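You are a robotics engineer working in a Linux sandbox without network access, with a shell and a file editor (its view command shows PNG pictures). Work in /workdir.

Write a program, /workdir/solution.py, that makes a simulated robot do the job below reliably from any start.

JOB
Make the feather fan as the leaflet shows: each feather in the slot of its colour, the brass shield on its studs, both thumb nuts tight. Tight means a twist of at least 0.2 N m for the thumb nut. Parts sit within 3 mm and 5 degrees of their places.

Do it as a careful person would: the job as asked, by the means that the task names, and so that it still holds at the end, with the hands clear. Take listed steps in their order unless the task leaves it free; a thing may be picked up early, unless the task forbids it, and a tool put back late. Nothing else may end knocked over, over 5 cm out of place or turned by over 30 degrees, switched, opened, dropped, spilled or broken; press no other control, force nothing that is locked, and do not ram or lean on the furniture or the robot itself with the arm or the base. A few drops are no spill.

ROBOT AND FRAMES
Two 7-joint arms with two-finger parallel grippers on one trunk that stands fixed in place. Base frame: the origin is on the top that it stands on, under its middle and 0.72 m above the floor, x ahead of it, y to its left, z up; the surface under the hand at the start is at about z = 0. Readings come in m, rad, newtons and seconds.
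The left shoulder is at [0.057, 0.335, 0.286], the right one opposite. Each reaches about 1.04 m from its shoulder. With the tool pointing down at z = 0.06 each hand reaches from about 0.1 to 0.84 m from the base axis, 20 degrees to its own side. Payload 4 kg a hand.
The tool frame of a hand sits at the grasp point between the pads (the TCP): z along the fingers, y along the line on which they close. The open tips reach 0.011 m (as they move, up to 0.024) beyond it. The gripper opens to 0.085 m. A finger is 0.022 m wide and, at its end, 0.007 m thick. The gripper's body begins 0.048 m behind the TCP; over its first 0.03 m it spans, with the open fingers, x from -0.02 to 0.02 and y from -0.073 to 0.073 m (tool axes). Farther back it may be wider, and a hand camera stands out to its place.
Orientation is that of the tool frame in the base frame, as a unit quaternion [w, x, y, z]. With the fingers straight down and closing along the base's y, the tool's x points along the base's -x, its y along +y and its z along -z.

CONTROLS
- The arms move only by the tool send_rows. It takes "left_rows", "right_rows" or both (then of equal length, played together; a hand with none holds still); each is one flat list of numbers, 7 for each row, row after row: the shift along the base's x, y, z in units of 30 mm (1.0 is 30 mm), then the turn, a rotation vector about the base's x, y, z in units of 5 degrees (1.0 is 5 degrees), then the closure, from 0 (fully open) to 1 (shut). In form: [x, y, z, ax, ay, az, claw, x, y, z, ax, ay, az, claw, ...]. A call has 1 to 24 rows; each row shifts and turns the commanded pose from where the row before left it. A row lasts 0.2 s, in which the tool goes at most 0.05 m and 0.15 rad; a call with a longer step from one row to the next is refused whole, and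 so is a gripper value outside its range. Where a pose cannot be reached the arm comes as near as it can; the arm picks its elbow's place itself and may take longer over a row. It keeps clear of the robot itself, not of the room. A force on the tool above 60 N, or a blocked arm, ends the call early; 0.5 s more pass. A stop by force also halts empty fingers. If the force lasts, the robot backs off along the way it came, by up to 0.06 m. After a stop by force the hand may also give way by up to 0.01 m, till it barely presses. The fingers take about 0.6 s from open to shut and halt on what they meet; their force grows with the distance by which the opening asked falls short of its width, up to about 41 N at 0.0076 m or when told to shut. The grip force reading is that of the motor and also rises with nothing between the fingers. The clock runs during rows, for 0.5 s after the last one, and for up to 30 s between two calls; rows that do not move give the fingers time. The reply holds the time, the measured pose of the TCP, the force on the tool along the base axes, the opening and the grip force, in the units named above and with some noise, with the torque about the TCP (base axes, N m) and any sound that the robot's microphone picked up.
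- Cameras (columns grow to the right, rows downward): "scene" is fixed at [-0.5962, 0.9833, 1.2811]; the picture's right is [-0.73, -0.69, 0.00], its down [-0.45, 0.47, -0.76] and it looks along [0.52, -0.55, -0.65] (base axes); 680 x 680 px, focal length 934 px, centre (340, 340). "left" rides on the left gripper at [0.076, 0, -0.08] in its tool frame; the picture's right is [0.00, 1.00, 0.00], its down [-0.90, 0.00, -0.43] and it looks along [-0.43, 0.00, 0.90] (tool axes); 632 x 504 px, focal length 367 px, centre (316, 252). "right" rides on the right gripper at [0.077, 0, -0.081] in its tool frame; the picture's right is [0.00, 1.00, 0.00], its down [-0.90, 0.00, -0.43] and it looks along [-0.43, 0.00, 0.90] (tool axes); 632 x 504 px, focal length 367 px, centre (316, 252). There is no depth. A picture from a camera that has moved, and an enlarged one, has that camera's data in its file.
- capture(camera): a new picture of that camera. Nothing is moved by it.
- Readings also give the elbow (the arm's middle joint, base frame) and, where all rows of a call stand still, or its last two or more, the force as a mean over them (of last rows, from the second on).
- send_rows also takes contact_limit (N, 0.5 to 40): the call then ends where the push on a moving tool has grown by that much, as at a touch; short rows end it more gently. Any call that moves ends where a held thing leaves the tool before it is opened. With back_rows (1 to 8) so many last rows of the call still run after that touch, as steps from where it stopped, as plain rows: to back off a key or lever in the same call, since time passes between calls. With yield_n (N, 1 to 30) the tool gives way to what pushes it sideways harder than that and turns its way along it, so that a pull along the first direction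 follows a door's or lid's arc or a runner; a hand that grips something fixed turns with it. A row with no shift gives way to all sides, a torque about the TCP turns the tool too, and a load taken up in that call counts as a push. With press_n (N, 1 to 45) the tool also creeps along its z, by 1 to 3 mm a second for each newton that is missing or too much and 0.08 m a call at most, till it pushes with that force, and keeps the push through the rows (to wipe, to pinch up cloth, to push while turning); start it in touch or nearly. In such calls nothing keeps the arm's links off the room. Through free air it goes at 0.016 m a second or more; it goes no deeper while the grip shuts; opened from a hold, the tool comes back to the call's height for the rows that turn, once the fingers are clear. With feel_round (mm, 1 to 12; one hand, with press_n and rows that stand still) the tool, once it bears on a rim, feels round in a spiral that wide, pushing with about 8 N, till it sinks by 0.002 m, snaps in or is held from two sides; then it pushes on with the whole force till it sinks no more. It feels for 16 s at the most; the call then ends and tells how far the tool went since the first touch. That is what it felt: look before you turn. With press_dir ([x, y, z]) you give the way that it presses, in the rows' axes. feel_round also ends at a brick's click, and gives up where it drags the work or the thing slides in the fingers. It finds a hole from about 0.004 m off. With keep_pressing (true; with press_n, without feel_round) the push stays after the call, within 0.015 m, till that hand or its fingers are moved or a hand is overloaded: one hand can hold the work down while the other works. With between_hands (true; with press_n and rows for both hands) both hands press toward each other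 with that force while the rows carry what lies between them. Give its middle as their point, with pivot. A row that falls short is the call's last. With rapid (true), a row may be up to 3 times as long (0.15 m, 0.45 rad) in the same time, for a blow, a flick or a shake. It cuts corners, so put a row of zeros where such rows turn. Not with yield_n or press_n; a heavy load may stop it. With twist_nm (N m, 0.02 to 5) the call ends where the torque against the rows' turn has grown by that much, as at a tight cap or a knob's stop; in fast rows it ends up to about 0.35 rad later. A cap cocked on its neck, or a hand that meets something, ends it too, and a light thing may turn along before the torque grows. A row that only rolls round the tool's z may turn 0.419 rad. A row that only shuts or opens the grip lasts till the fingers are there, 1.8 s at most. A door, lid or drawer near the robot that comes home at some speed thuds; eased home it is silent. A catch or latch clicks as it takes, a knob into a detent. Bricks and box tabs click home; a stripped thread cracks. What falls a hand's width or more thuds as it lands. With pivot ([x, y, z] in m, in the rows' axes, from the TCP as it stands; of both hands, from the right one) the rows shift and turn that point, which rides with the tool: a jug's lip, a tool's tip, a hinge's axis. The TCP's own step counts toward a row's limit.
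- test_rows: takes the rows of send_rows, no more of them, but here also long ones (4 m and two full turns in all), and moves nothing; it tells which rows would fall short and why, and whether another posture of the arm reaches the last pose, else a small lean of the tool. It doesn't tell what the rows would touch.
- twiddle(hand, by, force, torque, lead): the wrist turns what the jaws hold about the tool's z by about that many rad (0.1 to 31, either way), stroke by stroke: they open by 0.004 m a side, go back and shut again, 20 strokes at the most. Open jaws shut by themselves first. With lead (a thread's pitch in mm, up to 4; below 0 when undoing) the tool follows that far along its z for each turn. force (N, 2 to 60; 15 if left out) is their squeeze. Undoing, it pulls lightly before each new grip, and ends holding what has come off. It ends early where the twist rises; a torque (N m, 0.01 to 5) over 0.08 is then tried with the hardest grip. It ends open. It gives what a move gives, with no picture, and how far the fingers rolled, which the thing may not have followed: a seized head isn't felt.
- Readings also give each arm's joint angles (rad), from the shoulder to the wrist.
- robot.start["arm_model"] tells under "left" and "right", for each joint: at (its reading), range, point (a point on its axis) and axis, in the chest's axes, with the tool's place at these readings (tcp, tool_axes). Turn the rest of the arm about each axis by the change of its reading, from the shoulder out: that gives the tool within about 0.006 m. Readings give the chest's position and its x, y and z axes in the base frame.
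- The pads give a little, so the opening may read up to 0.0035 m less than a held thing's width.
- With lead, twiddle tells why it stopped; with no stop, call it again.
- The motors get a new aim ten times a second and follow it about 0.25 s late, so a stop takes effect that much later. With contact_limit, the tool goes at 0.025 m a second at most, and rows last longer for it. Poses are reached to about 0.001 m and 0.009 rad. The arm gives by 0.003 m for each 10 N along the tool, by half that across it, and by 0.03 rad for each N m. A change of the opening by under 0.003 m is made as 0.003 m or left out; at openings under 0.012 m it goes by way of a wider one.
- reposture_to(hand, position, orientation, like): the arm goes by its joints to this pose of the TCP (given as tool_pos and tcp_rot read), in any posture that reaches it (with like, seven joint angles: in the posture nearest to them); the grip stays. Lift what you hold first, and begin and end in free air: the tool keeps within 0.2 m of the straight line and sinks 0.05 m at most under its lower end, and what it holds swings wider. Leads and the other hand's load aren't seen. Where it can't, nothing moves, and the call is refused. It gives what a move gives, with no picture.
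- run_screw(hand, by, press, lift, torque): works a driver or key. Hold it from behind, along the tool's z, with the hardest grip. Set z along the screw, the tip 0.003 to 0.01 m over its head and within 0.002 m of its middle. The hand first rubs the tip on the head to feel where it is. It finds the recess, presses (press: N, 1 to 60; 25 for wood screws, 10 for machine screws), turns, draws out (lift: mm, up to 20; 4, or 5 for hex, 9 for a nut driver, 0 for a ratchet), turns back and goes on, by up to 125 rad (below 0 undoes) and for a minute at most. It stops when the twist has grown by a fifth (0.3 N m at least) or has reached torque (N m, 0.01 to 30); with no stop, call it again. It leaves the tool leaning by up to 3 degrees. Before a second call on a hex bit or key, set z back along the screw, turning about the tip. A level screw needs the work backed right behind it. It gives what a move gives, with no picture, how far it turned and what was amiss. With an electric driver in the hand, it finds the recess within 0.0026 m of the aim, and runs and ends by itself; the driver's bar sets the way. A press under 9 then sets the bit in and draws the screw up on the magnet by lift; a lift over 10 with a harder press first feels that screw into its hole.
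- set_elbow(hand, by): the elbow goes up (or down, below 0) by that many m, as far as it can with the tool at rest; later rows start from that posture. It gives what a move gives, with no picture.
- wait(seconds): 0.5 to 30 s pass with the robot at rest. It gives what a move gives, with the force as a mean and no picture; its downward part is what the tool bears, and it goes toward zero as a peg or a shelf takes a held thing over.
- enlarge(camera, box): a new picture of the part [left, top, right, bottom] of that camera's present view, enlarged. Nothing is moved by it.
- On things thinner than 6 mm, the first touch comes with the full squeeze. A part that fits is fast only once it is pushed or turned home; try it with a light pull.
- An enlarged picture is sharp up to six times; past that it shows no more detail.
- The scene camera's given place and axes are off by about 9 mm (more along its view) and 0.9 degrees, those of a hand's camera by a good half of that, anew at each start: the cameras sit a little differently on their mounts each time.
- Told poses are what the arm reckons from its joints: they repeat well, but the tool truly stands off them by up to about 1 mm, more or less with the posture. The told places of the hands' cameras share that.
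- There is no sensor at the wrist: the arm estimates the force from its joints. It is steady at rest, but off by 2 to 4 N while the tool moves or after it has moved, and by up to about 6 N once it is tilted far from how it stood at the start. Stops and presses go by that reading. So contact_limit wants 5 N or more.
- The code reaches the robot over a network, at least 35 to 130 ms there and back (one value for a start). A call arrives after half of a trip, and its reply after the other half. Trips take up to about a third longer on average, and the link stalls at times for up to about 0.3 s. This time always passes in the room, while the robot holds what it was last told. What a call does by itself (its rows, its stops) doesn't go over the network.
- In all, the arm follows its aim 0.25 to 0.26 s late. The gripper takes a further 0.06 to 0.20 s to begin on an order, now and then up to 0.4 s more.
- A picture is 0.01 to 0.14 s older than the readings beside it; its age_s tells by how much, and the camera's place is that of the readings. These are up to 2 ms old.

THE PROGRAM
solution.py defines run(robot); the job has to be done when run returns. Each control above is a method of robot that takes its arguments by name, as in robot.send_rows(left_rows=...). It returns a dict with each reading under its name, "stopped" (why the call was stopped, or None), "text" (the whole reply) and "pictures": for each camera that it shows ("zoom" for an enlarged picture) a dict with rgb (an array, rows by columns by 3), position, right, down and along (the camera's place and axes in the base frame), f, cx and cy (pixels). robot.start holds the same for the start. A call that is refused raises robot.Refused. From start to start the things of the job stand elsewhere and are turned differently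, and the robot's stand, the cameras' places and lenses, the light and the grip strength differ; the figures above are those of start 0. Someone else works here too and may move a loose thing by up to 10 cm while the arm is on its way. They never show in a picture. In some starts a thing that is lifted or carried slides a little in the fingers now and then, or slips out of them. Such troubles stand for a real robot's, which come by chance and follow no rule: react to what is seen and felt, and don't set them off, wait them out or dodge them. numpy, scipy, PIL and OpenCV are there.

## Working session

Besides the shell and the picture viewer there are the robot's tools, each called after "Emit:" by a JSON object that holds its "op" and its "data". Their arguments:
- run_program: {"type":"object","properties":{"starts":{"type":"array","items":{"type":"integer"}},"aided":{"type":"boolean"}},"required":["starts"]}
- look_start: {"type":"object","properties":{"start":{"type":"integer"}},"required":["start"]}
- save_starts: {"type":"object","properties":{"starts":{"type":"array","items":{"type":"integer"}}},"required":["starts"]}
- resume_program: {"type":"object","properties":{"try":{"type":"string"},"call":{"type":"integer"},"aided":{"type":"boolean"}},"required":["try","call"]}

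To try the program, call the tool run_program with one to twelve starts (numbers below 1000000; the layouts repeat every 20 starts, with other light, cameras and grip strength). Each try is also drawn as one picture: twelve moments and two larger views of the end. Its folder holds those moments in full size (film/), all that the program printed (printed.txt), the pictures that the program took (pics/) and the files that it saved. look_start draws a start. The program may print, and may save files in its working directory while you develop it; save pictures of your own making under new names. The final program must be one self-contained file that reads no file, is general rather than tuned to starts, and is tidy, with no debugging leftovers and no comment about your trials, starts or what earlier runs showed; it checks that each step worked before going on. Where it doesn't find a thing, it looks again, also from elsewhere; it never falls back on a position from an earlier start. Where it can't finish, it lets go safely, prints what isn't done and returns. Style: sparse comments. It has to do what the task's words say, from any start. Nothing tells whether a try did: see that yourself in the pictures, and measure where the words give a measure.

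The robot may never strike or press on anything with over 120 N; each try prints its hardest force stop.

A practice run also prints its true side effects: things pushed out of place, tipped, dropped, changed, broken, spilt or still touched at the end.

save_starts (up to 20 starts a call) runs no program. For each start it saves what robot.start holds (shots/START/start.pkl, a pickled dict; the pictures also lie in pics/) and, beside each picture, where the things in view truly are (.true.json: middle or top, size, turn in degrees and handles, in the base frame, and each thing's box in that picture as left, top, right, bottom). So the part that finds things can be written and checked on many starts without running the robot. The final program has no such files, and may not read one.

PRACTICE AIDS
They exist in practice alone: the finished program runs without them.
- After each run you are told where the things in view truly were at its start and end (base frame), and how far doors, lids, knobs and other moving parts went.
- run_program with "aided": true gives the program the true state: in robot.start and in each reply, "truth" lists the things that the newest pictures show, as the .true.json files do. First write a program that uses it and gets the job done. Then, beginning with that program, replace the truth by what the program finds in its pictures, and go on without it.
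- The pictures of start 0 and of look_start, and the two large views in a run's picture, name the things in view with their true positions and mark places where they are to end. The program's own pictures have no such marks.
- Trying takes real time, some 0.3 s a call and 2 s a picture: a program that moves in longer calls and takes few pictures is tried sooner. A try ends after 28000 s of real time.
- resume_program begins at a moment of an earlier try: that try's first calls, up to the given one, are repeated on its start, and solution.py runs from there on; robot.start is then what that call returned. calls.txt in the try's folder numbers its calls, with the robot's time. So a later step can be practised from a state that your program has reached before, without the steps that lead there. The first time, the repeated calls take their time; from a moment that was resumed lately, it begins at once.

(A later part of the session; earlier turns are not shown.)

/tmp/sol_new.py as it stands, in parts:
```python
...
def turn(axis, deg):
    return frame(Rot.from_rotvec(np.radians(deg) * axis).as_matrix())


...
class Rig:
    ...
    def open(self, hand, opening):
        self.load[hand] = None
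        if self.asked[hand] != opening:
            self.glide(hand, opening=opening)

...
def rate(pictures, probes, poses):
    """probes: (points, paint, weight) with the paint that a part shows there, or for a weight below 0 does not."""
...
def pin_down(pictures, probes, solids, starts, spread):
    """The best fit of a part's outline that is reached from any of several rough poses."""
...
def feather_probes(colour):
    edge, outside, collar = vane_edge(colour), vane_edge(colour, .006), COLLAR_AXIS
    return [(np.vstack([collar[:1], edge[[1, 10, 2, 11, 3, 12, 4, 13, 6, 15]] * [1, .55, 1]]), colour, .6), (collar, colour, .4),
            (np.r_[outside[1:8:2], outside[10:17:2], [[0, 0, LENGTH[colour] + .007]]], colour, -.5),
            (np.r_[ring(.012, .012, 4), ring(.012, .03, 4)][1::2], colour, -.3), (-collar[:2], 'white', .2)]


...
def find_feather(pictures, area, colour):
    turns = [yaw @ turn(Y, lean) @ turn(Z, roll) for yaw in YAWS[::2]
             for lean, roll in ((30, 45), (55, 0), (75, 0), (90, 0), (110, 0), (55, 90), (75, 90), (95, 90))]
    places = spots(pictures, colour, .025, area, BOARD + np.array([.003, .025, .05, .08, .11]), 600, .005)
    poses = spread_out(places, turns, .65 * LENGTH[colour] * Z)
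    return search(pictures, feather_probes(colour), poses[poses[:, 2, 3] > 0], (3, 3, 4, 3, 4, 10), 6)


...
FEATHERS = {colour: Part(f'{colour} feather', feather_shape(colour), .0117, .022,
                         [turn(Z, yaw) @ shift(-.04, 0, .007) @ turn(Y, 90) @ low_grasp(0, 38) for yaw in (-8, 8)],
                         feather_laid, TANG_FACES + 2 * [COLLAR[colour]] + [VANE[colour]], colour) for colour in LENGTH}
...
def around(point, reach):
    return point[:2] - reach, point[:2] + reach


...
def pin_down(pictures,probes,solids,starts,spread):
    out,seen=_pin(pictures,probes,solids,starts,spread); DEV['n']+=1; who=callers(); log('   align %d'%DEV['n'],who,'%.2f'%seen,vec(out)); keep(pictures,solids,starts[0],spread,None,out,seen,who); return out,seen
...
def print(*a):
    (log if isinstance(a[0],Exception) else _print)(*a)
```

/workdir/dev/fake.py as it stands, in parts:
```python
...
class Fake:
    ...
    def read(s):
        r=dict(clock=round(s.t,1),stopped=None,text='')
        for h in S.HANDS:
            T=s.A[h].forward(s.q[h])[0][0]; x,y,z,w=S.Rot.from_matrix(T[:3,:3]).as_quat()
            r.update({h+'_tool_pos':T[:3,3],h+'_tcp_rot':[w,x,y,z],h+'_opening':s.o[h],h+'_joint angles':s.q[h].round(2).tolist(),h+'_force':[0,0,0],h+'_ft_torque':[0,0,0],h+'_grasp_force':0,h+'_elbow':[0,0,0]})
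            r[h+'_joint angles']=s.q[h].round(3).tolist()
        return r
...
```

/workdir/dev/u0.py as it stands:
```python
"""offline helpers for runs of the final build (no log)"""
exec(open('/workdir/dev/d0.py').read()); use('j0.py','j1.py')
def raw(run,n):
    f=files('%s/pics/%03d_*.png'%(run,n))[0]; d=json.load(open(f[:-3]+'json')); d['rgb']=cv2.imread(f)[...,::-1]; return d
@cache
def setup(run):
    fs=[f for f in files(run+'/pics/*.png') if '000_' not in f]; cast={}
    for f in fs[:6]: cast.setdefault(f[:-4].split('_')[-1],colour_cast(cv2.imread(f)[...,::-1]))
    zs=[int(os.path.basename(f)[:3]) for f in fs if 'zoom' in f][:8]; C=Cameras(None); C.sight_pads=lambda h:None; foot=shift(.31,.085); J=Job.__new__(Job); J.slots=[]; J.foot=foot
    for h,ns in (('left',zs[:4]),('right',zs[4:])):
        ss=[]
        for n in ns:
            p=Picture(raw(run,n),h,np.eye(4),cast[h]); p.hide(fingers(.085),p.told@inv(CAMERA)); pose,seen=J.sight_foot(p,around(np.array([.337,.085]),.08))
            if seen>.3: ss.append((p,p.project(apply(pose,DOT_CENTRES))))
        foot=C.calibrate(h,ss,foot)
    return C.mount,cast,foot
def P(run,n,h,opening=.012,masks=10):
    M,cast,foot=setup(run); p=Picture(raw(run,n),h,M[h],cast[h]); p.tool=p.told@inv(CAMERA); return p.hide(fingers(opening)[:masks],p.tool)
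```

View /workdir/pics/m.png

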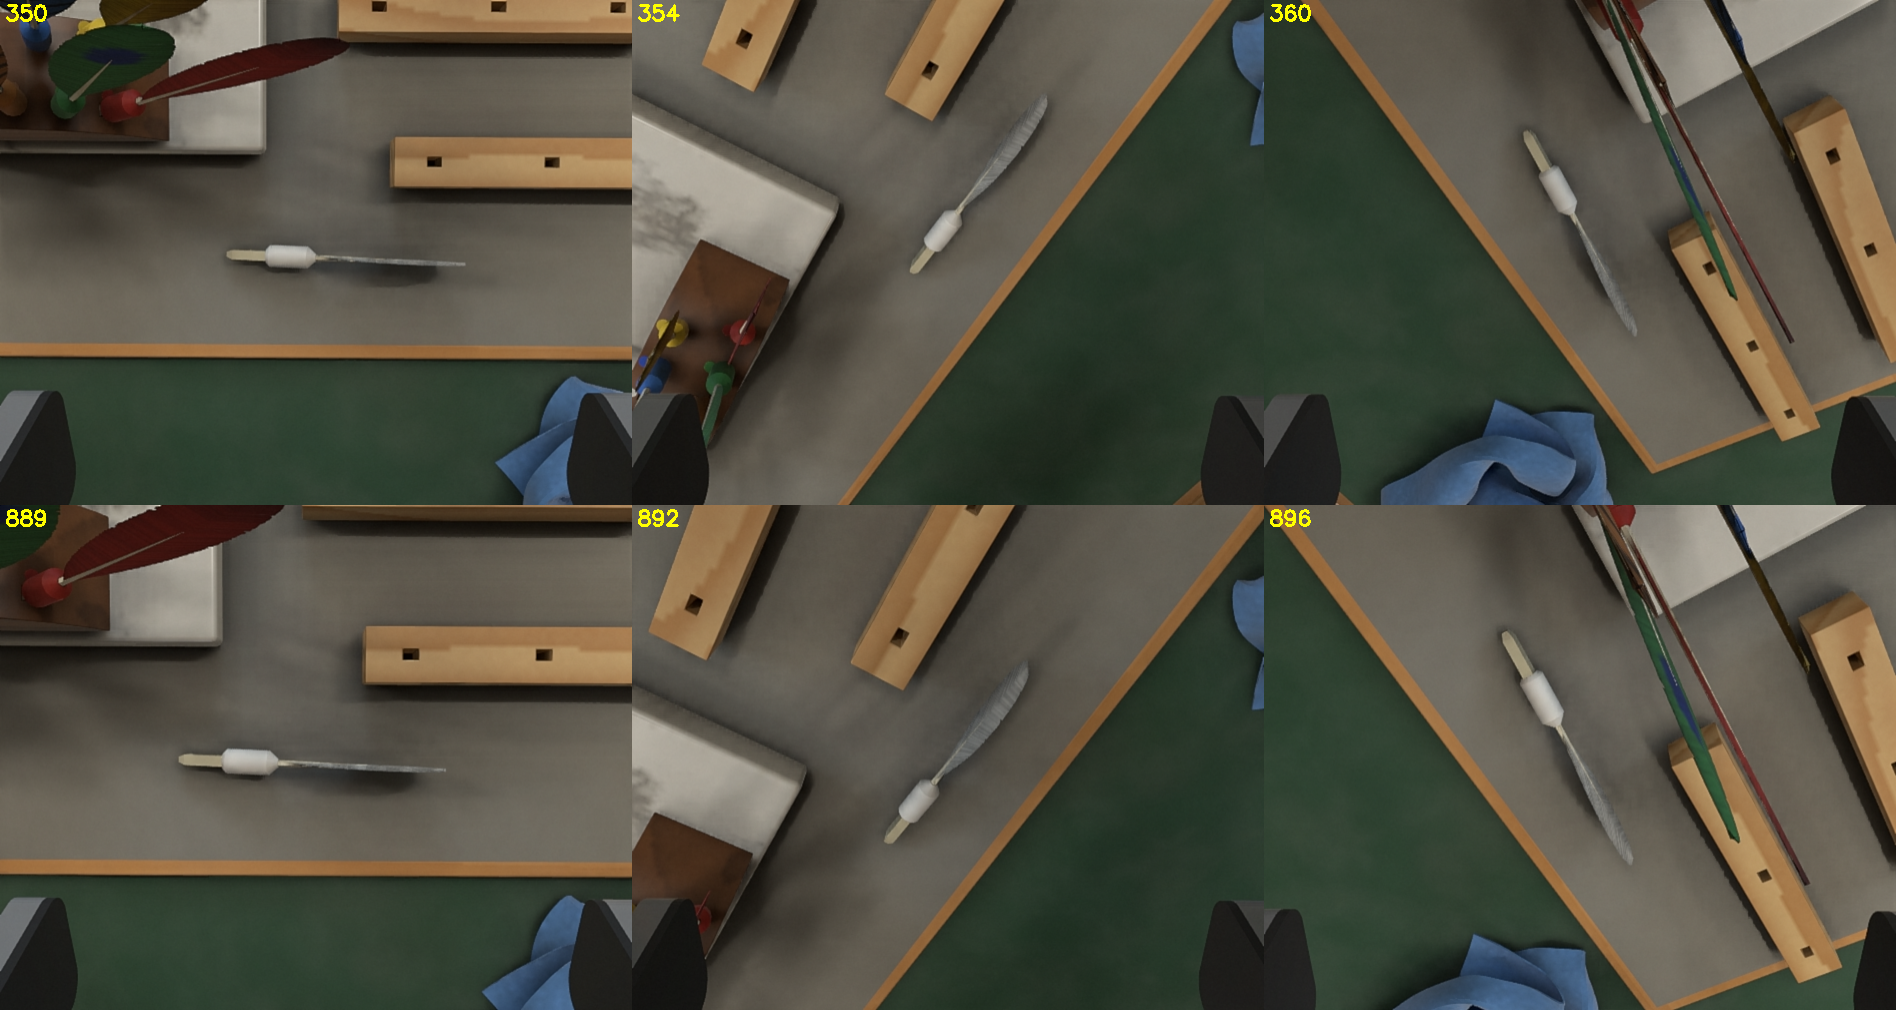

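```bash
cd /workdir/dev; sed -n 1,150p v2.py; grep -n "def pin_down" -A22 v1.py; grep -n "def rate" -A25 v1.py; grep -n "def align" -A62 v1.py
```

```text
# ---- how the parts look

def fingers(opening):
    return [Solid(box(*b)) for b in hand_boxes(opening)[:10] + [-.0007, .0007]]


def pad_faces(opening):
    h, tip = opening / 2, fingertip(opening) - .001
    rim = np.array([(11, -36.7), (11, -4.5), (10.4, -2.2), (8.8, -.6), (6.5, 0)]) / 1000 + (0, tip)
    rubber = np.array([(side * x, y, z) for x, z in rim for side in (-1, 1) for y in (h, h + .0013)])
    edge = box([.011], (h + .0013, h + .0065), rim[[0, 2], 1])
    return [solid for side in (-1, 1) for solid in (Solid(rubber * [1, side, 1], 'dark'), Solid(edge * [1, side, 1], None, X))]


def vane_edge(colour, margin=0.):
    t, half = np.array([(0, 2.5), (.25, 10), (.4, 14), (.55, 16.2), (.67, 16.6), (.8, 15), (.9, 12), (.97, 8), (1, 3)]).T
    return np.array([[0, side * (h / 1000 + margin), z] for side in (-1, 1)
                     for h, z in zip(half, .028 + t * (LENGTH[colour] - .028))])


COLLAR_AXIS = np.linspace((0, 0, .007), (0, 0, .022), 3)


def feather_probes(colour):
    edge, outside, collar = vane_edge(colour), vane_edge(colour, .006), COLLAR_AXIS
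    return [(np.vstack([collar[:1], edge[[1, 10, 2, 11, 3, 12, 4, 13, 6, 15]] * [1, .55, 1]]), colour, .6), (collar, colour, .4),
            (np.r_[outside[1:8:2], outside[10:17:2], [[0, 0, LENGTH[colour] + .007]]], colour, -.5),
            (np.r_[ring(.012, .012, 4), ring(.012, .03, 4)][1::2], colour, -.3), (-collar[:2], 'white', .2)]


DOTS = [mark(on_arch(x - .007, angle, .0752), lathe((.0032, 0)), colour) for x, row in ROWS for angle, colour in row.items()]
DOT_CENTRES = np.array([dot.points.mean(0) for dot in DOTS])
MOUTH = box((-.0032, .0032), (-.0042, .0042), [0])
ARCH_MARKS = DOTS + [mark(on_arch(x, angle), MOUTH, 'dark') for x, row in ROWS for angle in row]
FOOT_PROBES = [(np.array([m.points.mean(0) for m in ARCH_MARKS if m.paint == paint]), paint, weight)
               for paint, weight in dict(green=.2, blue=.2, yellow=.2, red=.2, dark=.2).items()]
FOOT_PROBES += [(points - [.014, 0, 0], paint, -weight) for points, paint, weight in FOOT_PROBES]
HOLE_MARKS = 2 * [mark(np.eye(4), .94 * MOUTH, None)] + [mark(np.eye(4), box((-.0128, .0128), (-.06, .06), [0]), 'wood')]
RIM = np.vstack([np.linspace(MOUTH[a], MOUTH[b], 4, endpoint=False) for a, b in ((0, 1), (1, 3), (3, 2), (2, 0))])
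HOLE_PROBES = [(np.vstack([.4 * RIM, .75 * RIM]), 'shade', 1), (np.vstack([1.2 * RIM, 1.45 * RIM]), 'shade', -1)]
RACK_PROBES = HOLE_PROBES + [(box((-.01, .01), (-.015, .015), [0]), 'wood', .3), (box((-.016, .016), [0], [0]), 'wood', -.3)]
FOOT_BULK = [Solid(box((-.067, .067), (-.122, .122), (BOARD, MARBLE))),
             Solid([on_arch(x, angle)[:3, 3] for x in (.008, .06) for angle in range(-70, 71, 10)])]
MARBLE_LOOK = Solid(box((-.064, .064), (-.12, .12), (BOARD, MARBLE - .001)), 'white')
STUD_LOOK = [Solid(lathe((.003, 0), (.003, .015), (.0023, .016)) + stud, 'brass') for stud in STUDS]
STUD_IN_SHIELD = Solid(lathe((.003, .0025), (.003, .015), (.0023, .016)), 'brass')

TANG_FACES = facets(np.vstack([box((-.00253, .00253), (-.00353, .00353), (.0039 - TANG, .003)),
                               box((-.0011, .0011), (-.0019, .0019), [-TANG])]), 'grey')
COLLAR = {c: Solid(lathe((.004, .0025), (.006, .00465), (.006, .0255), (.0028, .03)), c) for c in LENGTH}
VANE = {c: Solid(np.vstack([vane_edge(c) + side * .0004 * X for side in (-1, 1)]), c) for c in LENGTH}

SHIELD_LOOK = [Solid(box((-.0197, .032), (-.082, .082), (0, .0025)), 'brass'),
               Solid([[x, .0463 * np.cos(a), .0026 + .0463 * np.sin(a)] for x in (.029, .032)
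                      for a in np.linspace(0, np.pi, 17)], 'brass'),
               Solid(lathe((.009, .009), (.009, .019), (.0063, .022)), 'brass')]
SHIELD_LOOK += [mark(shift(-.006, y, .0025), lathe((.0037, 0)), None) for y in STUDS[:, 1]]
SHIELD_PROBES = [(box((-.015, .005, .024), (-.077, -.04, .04, .077), [.0025]), 'brass', 1),
                 (box([-.026], (-.07, -.03, .03, .07), [0]), 'brass', -.3), (box([.039], (-.07, .07), [0]), 'brass', -.2),
                 (box((-.01, .02), (-.089, .089), [0]), 'brass', -.3), (box([-.006], STUDS[:, 1], [.002]), 'brass', -.2)]
NUT_LOOK = [Solid(lathe((.0123, 0), (.0128, -.001), (.0128, -.008), (.0123, -.009)), 'brass'),
            mark(np.eye(4), lathe((.0123, 0)), 'brass'), mark(np.eye(4), lathe((.0033, 0)), 'dark')]
NUT_OVER = shift(z=-.009) @ turn(X, 180)
NUT_BOTH_SIDES = NUT_LOOK + NUT_LOOK[2:] + [Solid(lathe((.007, -.009), (.007, -.013)), 'brass')]
NUT_BOTH_SIDES += [mark(NUT_OVER, lathe((.0123, 0)), 'brass')] + 2 * [mark(NUT_OVER, lathe((.0033, .004)), 'dark')]
NUT_PROBES = [(ring(.008), 'brass', .7), (np.zeros((1, 3)), 'dark', .3), (ring(.021, -.004), 'brass', -.6)]
BORE_PROBES = [(ring(.001, n=4), 'bore', .6), (ring(.0075), 'brass', .5), (ring(.0075), 'bore', -.6)]
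YAWS = [turn(Z, a) for a in range(0, 360, 4)]


def find_foot(pictures, probes, area):
    blue = FOOT_PROBES[1][0][0]
    poses = spread_out(spots(pictures, 'blue', .008, area, [blue[2]], 600, .002), YAWS, blue)
    return search(pictures, probes, poses, (1.5, 1.5, 1.5, 0, 0, 2), 1)


def find_hole(pictures, pose):
    poses = np.array([pose @ shift(x, y) for x, y in product(np.linspace(-.006, .006, 13), repeat=2)])
    return search(pictures, HOLE_PROBES, poses, (.5, .5, 0, 0, 0, 0), 1)[0][1]


def find_standing(pictures, area, colour):
    probes = [(np.linspace((0, 0, .008), (0, 0, .024), 3), colour, .7), (ring(.0095), 'wood', .3), (ring(.012, .02), colour, -.4)]
    poses = spread_out(spots(pictures, colour, .012, area, [RACK + .018], 3000, .002), [np.eye(4)], .018 * Z)
    return search(pictures, probes, poses, (1, 1, 0, 0, 0, 0), 4)


def find_feather(pictures, area, colour):
    turns = [yaw @ turn(Y, lean) @ turn(Z, roll) for yaw in YAWS[::2]
             for lean, roll in ((30, 45), (55, 0), (75, 0), (90, 0), (110, 0), (55, 90), (75, 90), (95, 90))]
    places = spots(pictures, colour, .025, area, BOARD + np.array([.003, .025, .05, .08, .11]), 600, .005)
    poses = spread_out(places, turns, .65 * LENGTH[colour] * Z)
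    return search(pictures, feather_probes(colour), poses[poses[:, 2, 3] > 0], (3, 3, 4, 3, 4, 10), 6)


def find_in_sockets(pictures, sockets, colour):
    """A feather that stands in one of the sockets, if only by the tip of its tang."""
    poses = [socket.pose @ turn(X, a) @ turn(Y, b) @ shift(z=up)
             for socket, a, b, up in product(sockets, (-14, 0, 14), (-14, 0, 14), (0, .012))]
    return search(pictures, feather_probes(colour), np.array(poses), (1, 1, 2, 2, 2, 3), 1)


def find_shield(pictures, area):
    places = spots(pictures, 'brass', .04, area, BOARD + np.array([.0025, .0105, .025, .04]), 2000, .006)
    poses = spread_out(places, YAWS, np.array([0, .04, .0025]))
    leans = [np.eye(4), turn(X, 15), turn(X, -15), turn(Y, 22), turn(Y, -22)]
    fits = [pin_down(pictures, SHIELD_PROBES, SHIELD_LOOK, level(T, T[2, 3]) @ leans, (4, 4, 6, 4, 6, 3))
            for score, T in search(pictures, SHIELD_PROBES, poses, (3, 3, 2, 2, 2, 2), 2) if score > .5]
    pose, seen = best_of(fits)
    if seen < .37 or pose[2, 2] < .8:
        return []
    return [level(pose, pose[2, 3]) if pose[2, 2] > .996 else pose]


def find_nuts(pictures, area):
    places = spots(pictures, 'brass', .022, area, NUT_HEIGHT + np.array([0, BOARD, MARBLE]), 6000, .0025)
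    found = search(pictures, NUT_PROBES, spread_out(places, [np.eye(4)], .008 * X), (1, 1, 1, 0, 0, 0), 4)
    fits = [align(pictures, NUT_LOOK, T, (2, 2, 2, 0, 0, 0)) for score, T in found if score > .42]
    # Against the shield only a nut's bore stands out.
    places = spots(pictures, 'bore', .0075, area, np.arange(.012, .052, .004), 4000, .0015)
    found = search(pictures, BORE_PROBES, spread_out(places, [np.eye(4)], 0 * Z), (1, 1, 2, 0, 0, 0), 4)
    bores = [align(pictures, NUT_LOOK, T, (1, 1, 2, 0, 0, 0)) for score, T in found if score > .95]
    return [pose for pose, seen in fits if seen > .28] + [pose for pose, seen in bores if seen > .2]


# berth: the room it is given when carried; retakes: grasps that serve once it has been laid at the origin;
# flips: the ways up that look alike from afar
Part = namedtuple('Part', 'name shape width berth retakes laid look colour number find flips', defaults=[None] * 4)
FEATHERS = {colour: Part(f'{colour} feather', feather_shape(colour), .0117, .022,
                         [turn(Z, yaw) @ shift(-.04, 0, .007) @ turn(Y, 90) @ low_grasp(0, 38) for yaw in (-8, 8)],
                         feather_laid, TANG_FACES + 2 * [COLLAR[colour]] + [VANE[colour]], colour) for colour in LENGTH}
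SHIELD = Part('shield', SHIELD_SHAPE, .0177, .007, [shield_grasp(heading, 8) for heading in (-15, 15)],
              lambda grasp: shift(z=.001), SHIELD_LOOK, None, 1, find_shield, [np.eye(4)])
NUT = Part('thumb nut', NUT_SHAPE, .0254, .01, [shift(z=NUT_HEIGHT) @ nut_grasp(heading, 8) for heading in (-30, 30)],
           nut_laid, NUT_BOTH_SIDES, None, 2, find_nuts, [np.eye(4), NUT_OVER])


def viewpoint(target, heading, tilt, distance):
    return shift(*target) @ pointing(heading, tilt) @ frame(CAMERA[:3, :3]) @ shift(z=-distance) @ inv(CAMERA)


def around(point, reach):
    return point[:2] - reach, point[:2] + reach


class Cameras:
    """The hands' cameras; mount is how far each truly sits off its told place."""

244:def pin_down(pictures, probes, solids, starts, spread):
245-    """The best fit of a part's outline that is reached from any of several rough poses."""
246-    fits = []
247-    for start in starts:
248-        pose = search(pictures, probes, start[None], 1.5 * np.array(spread), 1)[0][1]
249-        for scale in (1, .5):
250-            pose, seen = align(pictures, solids, pose, scale * np.array(spread), pose @ shift(*probes[0][0].mean(0) / 2))
251-        fits.append((pose, seen))
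252-    return best_of(fits)
199:def rate(pictures, probes, poses):
200-    """probes: (points, paint, weight) with the paint that a part shows there, or for a weight below 0 does not."""
201-    scores = []
202-    for T in np.array_split(np.float32(poses), len(poses) // 20000 + 1):
203-        scores.append(sum(weight * share(pictures, points @ T[:, :3, :3].transpose(0, 2, 1) + T[:, None, :3, 3], paint)
204-                          for points, paint, weight in probes))
205-    return np.hstack(scores)
206-
207-
208-def spots(pictures, paint, size, area, heights, n, pitch):
209-    """The n points of a grid over the area (two corners) that show a patch of the paint, no larger than size."""
210-    grid = np.stack(np.meshgrid(*[np.arange(a, b, pitch) for a, b in zip(*area)], heights), -1).reshape(-1, 1, 3)
211-    score = share(pictures, np.float32(grid), paint)
212-    grid, score = grid[score > .2], score[score > .2]
213-    return grid[np.argsort(share(pictures, np.float32(grid + ring(size)), paint) - score)[:n], 0]
214-
215-
216-def spread_out(places, turns, anchor):
217-    """Poses that have each of the turns and bring the anchor to each of the places."""
218-    poses = np.tile(np.array(turns), (len(places), 1, 1, 1))
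219-    poses[..., :3, 3] = places[:, None] - poses[..., :3, :3] @ anchor
220-    return poses.reshape(-1, 4, 4)
221-
222-
223-def search(pictures, probes, poses, spread, n):
224-    """The n best places for a part, with their scores, starting from many poses."""
155:def align(pictures, solids, pose, spread, pivot=None, trust=.3):
156-    """Fits a part's outline to the pictures. spread tells how far it may be off, along and about the axes of
157-    the pivot, in mm and degrees. Gives its pose and how well its outline was seen, from 0 to 1."""
158-    pivot = pose if pivot is None else pivot
159-    spread = np.array(spread) * np.repeat([.001, np.pi / 180], 3)
160-    moved = lambda change: pivot @ nudge(change * spread) @ inv(pivot) @ pose
161-    paints, random = np.array([solid.paint for solid in solids]), np.random.default_rng(0)
162-    mean, scatter = np.zeros(6), np.eye(6)
163-    for _ in range(4):
164-        here, tables, slopes = moved(mean), [], []
165-        for picture in pictures:
166-            points, normals, owner = picture.outline(solids, here)
167-            if len(points):
168-                steps = [picture.project(apply(moved(mean + d) @ inv(here), points)) for d in .01 * np.eye(6)]
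169-                slope = ((np.array(steps) - picture.project(points)) * normals).sum(2).T * 100
170-                reach = np.maximum(3 * np.sqrt(((slope @ scatter) * slope).sum(1)), 9)
171-                tables.append(picture.edges(points, normals, reach, paints[owner]))
172-                slopes.append(slope / reach[:, None] * (BINS // 2))
173-        if not tables:
174-            return pose, 0.
175-        table, slope, origin = np.pad(np.vstack(tables), ((0, 0), (1, 1))), np.vstack(slopes), mean
176-        rows = np.arange(len(table))
177-        read = lambda change: table[rows, np.clip((change - origin) @ slope.T + BINS / 2 + 1, 0, BINS + 1).astype(int)]
178-        wide = scatter
179-        for n in (3000, 600, 400, 300, 300):
180-            trials = np.vstack([mean, random.multivariate_normal(mean, scatter, n)])
181-            score = trust * read(trials).sum(1) - (trials ** 2).sum(1) / 2
182-            best = trials[np.argsort(-score)[:30]]
183-            mean, scatter = best[:15].mean(0), 1.5 * np.cov(best.T) + .02 * scatter
184-        scatter = 2 * scatter + .06 * wide
185-    return moved(mean), read(mean).sum() / (len(rows) + 8)
186-
187-
188-def best_of(fits):
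189-    return max(fits, key=lambda fit: fit[1], default=(None, 0))
190-
191-
192-def share(pictures, points, paint):
193-    """How much of the paint the pictures show at each set of points."""
194-    pixels = [picture.pixels(points) for picture in pictures]
195-    shown = sum(picture.map(paint)[at].mean(-1) for picture, at in zip(pictures, pixels))
196-    return shown / np.maximum(sum(picture.clear[at].mean(-1) for picture, at in zip(pictures, pixels)), min(len(pictures), 1.5))
197-
198-
199-def rate(pictures, probes, poses):
200-    """probes: (points, paint, weight) with the paint that a part shows there, or for a weight below 0 does not."""
201-    scores = []
202-    for T in np.array_split(np.float32(poses), len(poses) // 20000 + 1):
203-        scores.append(sum(weight * share(pictures, points @ T[:, :3, :3].transpose(0, 2, 1) + T[:, None, :3, 3], paint)
204-                          for points, paint, weight in probes))
205-    return np.hstack(scores)
206-
207-
208-def spots(pictures, paint, size, area, heights, n, pitch):
209-    """The n points of a grid over the area (two corners) that show a patch of the paint, no larger than size."""
210-    grid = np.stack(np.meshgrid(*[np.arange(a, b, pitch) for a, b in zip(*area)], heights), -1).reshape(-1, 1, 3)
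211-    score = share(pictures, np.float32(grid), paint)
212-    grid, score = grid[score > .2], score[score > .2]
213-    return grid[np.argsort(share(pictures, np.float32(grid + ring(size)), paint) - score)[:n], 0]
214-
215-
216-def spread_out(places, turns, anchor):
217-    """Poses that have each of the turns and bring the anchor to each of the places."""
```

```bash
cd /workdir/dev; cat > c117.py <<'E'
exec(open('/workdir/dev/u0.py').read())
run='040_start224'
for ns in ((350,354,360),(362,364,369),(588,591,595),(739,741,745),(889,892,896)):
    ps=[P(run,n,'left',.085) for n in ns]; middle=np.array([.44,.26,.02])
    found=find_feather(ps,around(middle,.1),'white')[:4]
    starts=[T@turn(Z,roll) for _,T in found for roll in range(0,180,30)]
    pose,seen=pin_down(ps,feather_probes('white'),FEATHERS['white'].look,starts,(3,3,3,3,3,6))
    r=rate(ps,feather_probes('white'),[pose])[0]
    print(ns,[round(s,2) for s,_ in found],(pose[:3,3]*1000).round(1),pose[:3,2].round(2),pose[:3,1].round(2),round(seen,3),round(r,3),round(seen+r/4,3))
E
timeout 500 python c117.py
```

```text
(350, 354, 360) [np.float64(0.89), np.float64(0.87), np.float64(0.85), np.float64(0.83)] [430.3 202.7  15.6] [0.03 0.98 0.19] [-0.03 -0.19  0.98] 0.63 0.677 0.799
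(362, 364, 369) [np.float64(0.87), np.float64(0.84), np.float64(0.83), np.float64(0.83)] [430.6 202.4  15.6] [0.03 0.98 0.19] [-0.02 -0.19  0.98] 0.5 0.702 0.676
(588, 591, 595) [np.float64(0.88), np.float64(0.84), np.float64(0.83), np.float64(0.82)] [430.2 202.6  16.5] [0.03 0.98 0.18] [-0.02 -0.18  0.98] 0.579 0.665 0.745
(739, 741, 745) [np.float64(0.94), np.float64(0.88), np.float64(0.84), np.float64(0.84)] [430.5 202.6  15.8] [0.03 0.98 0.18] [-0.02 -0.18  0.98] 0.5 0.699 0.675
(889, 892, 896) [np.float64(0.9), np.float64(0.84), np.float64(0.84), np.float64(0.83)] [430.1 202.7  16.3] [0.03 0.98 0.18] [-0.03 -0.18  0.98] 0.595 0.65 0.758
```

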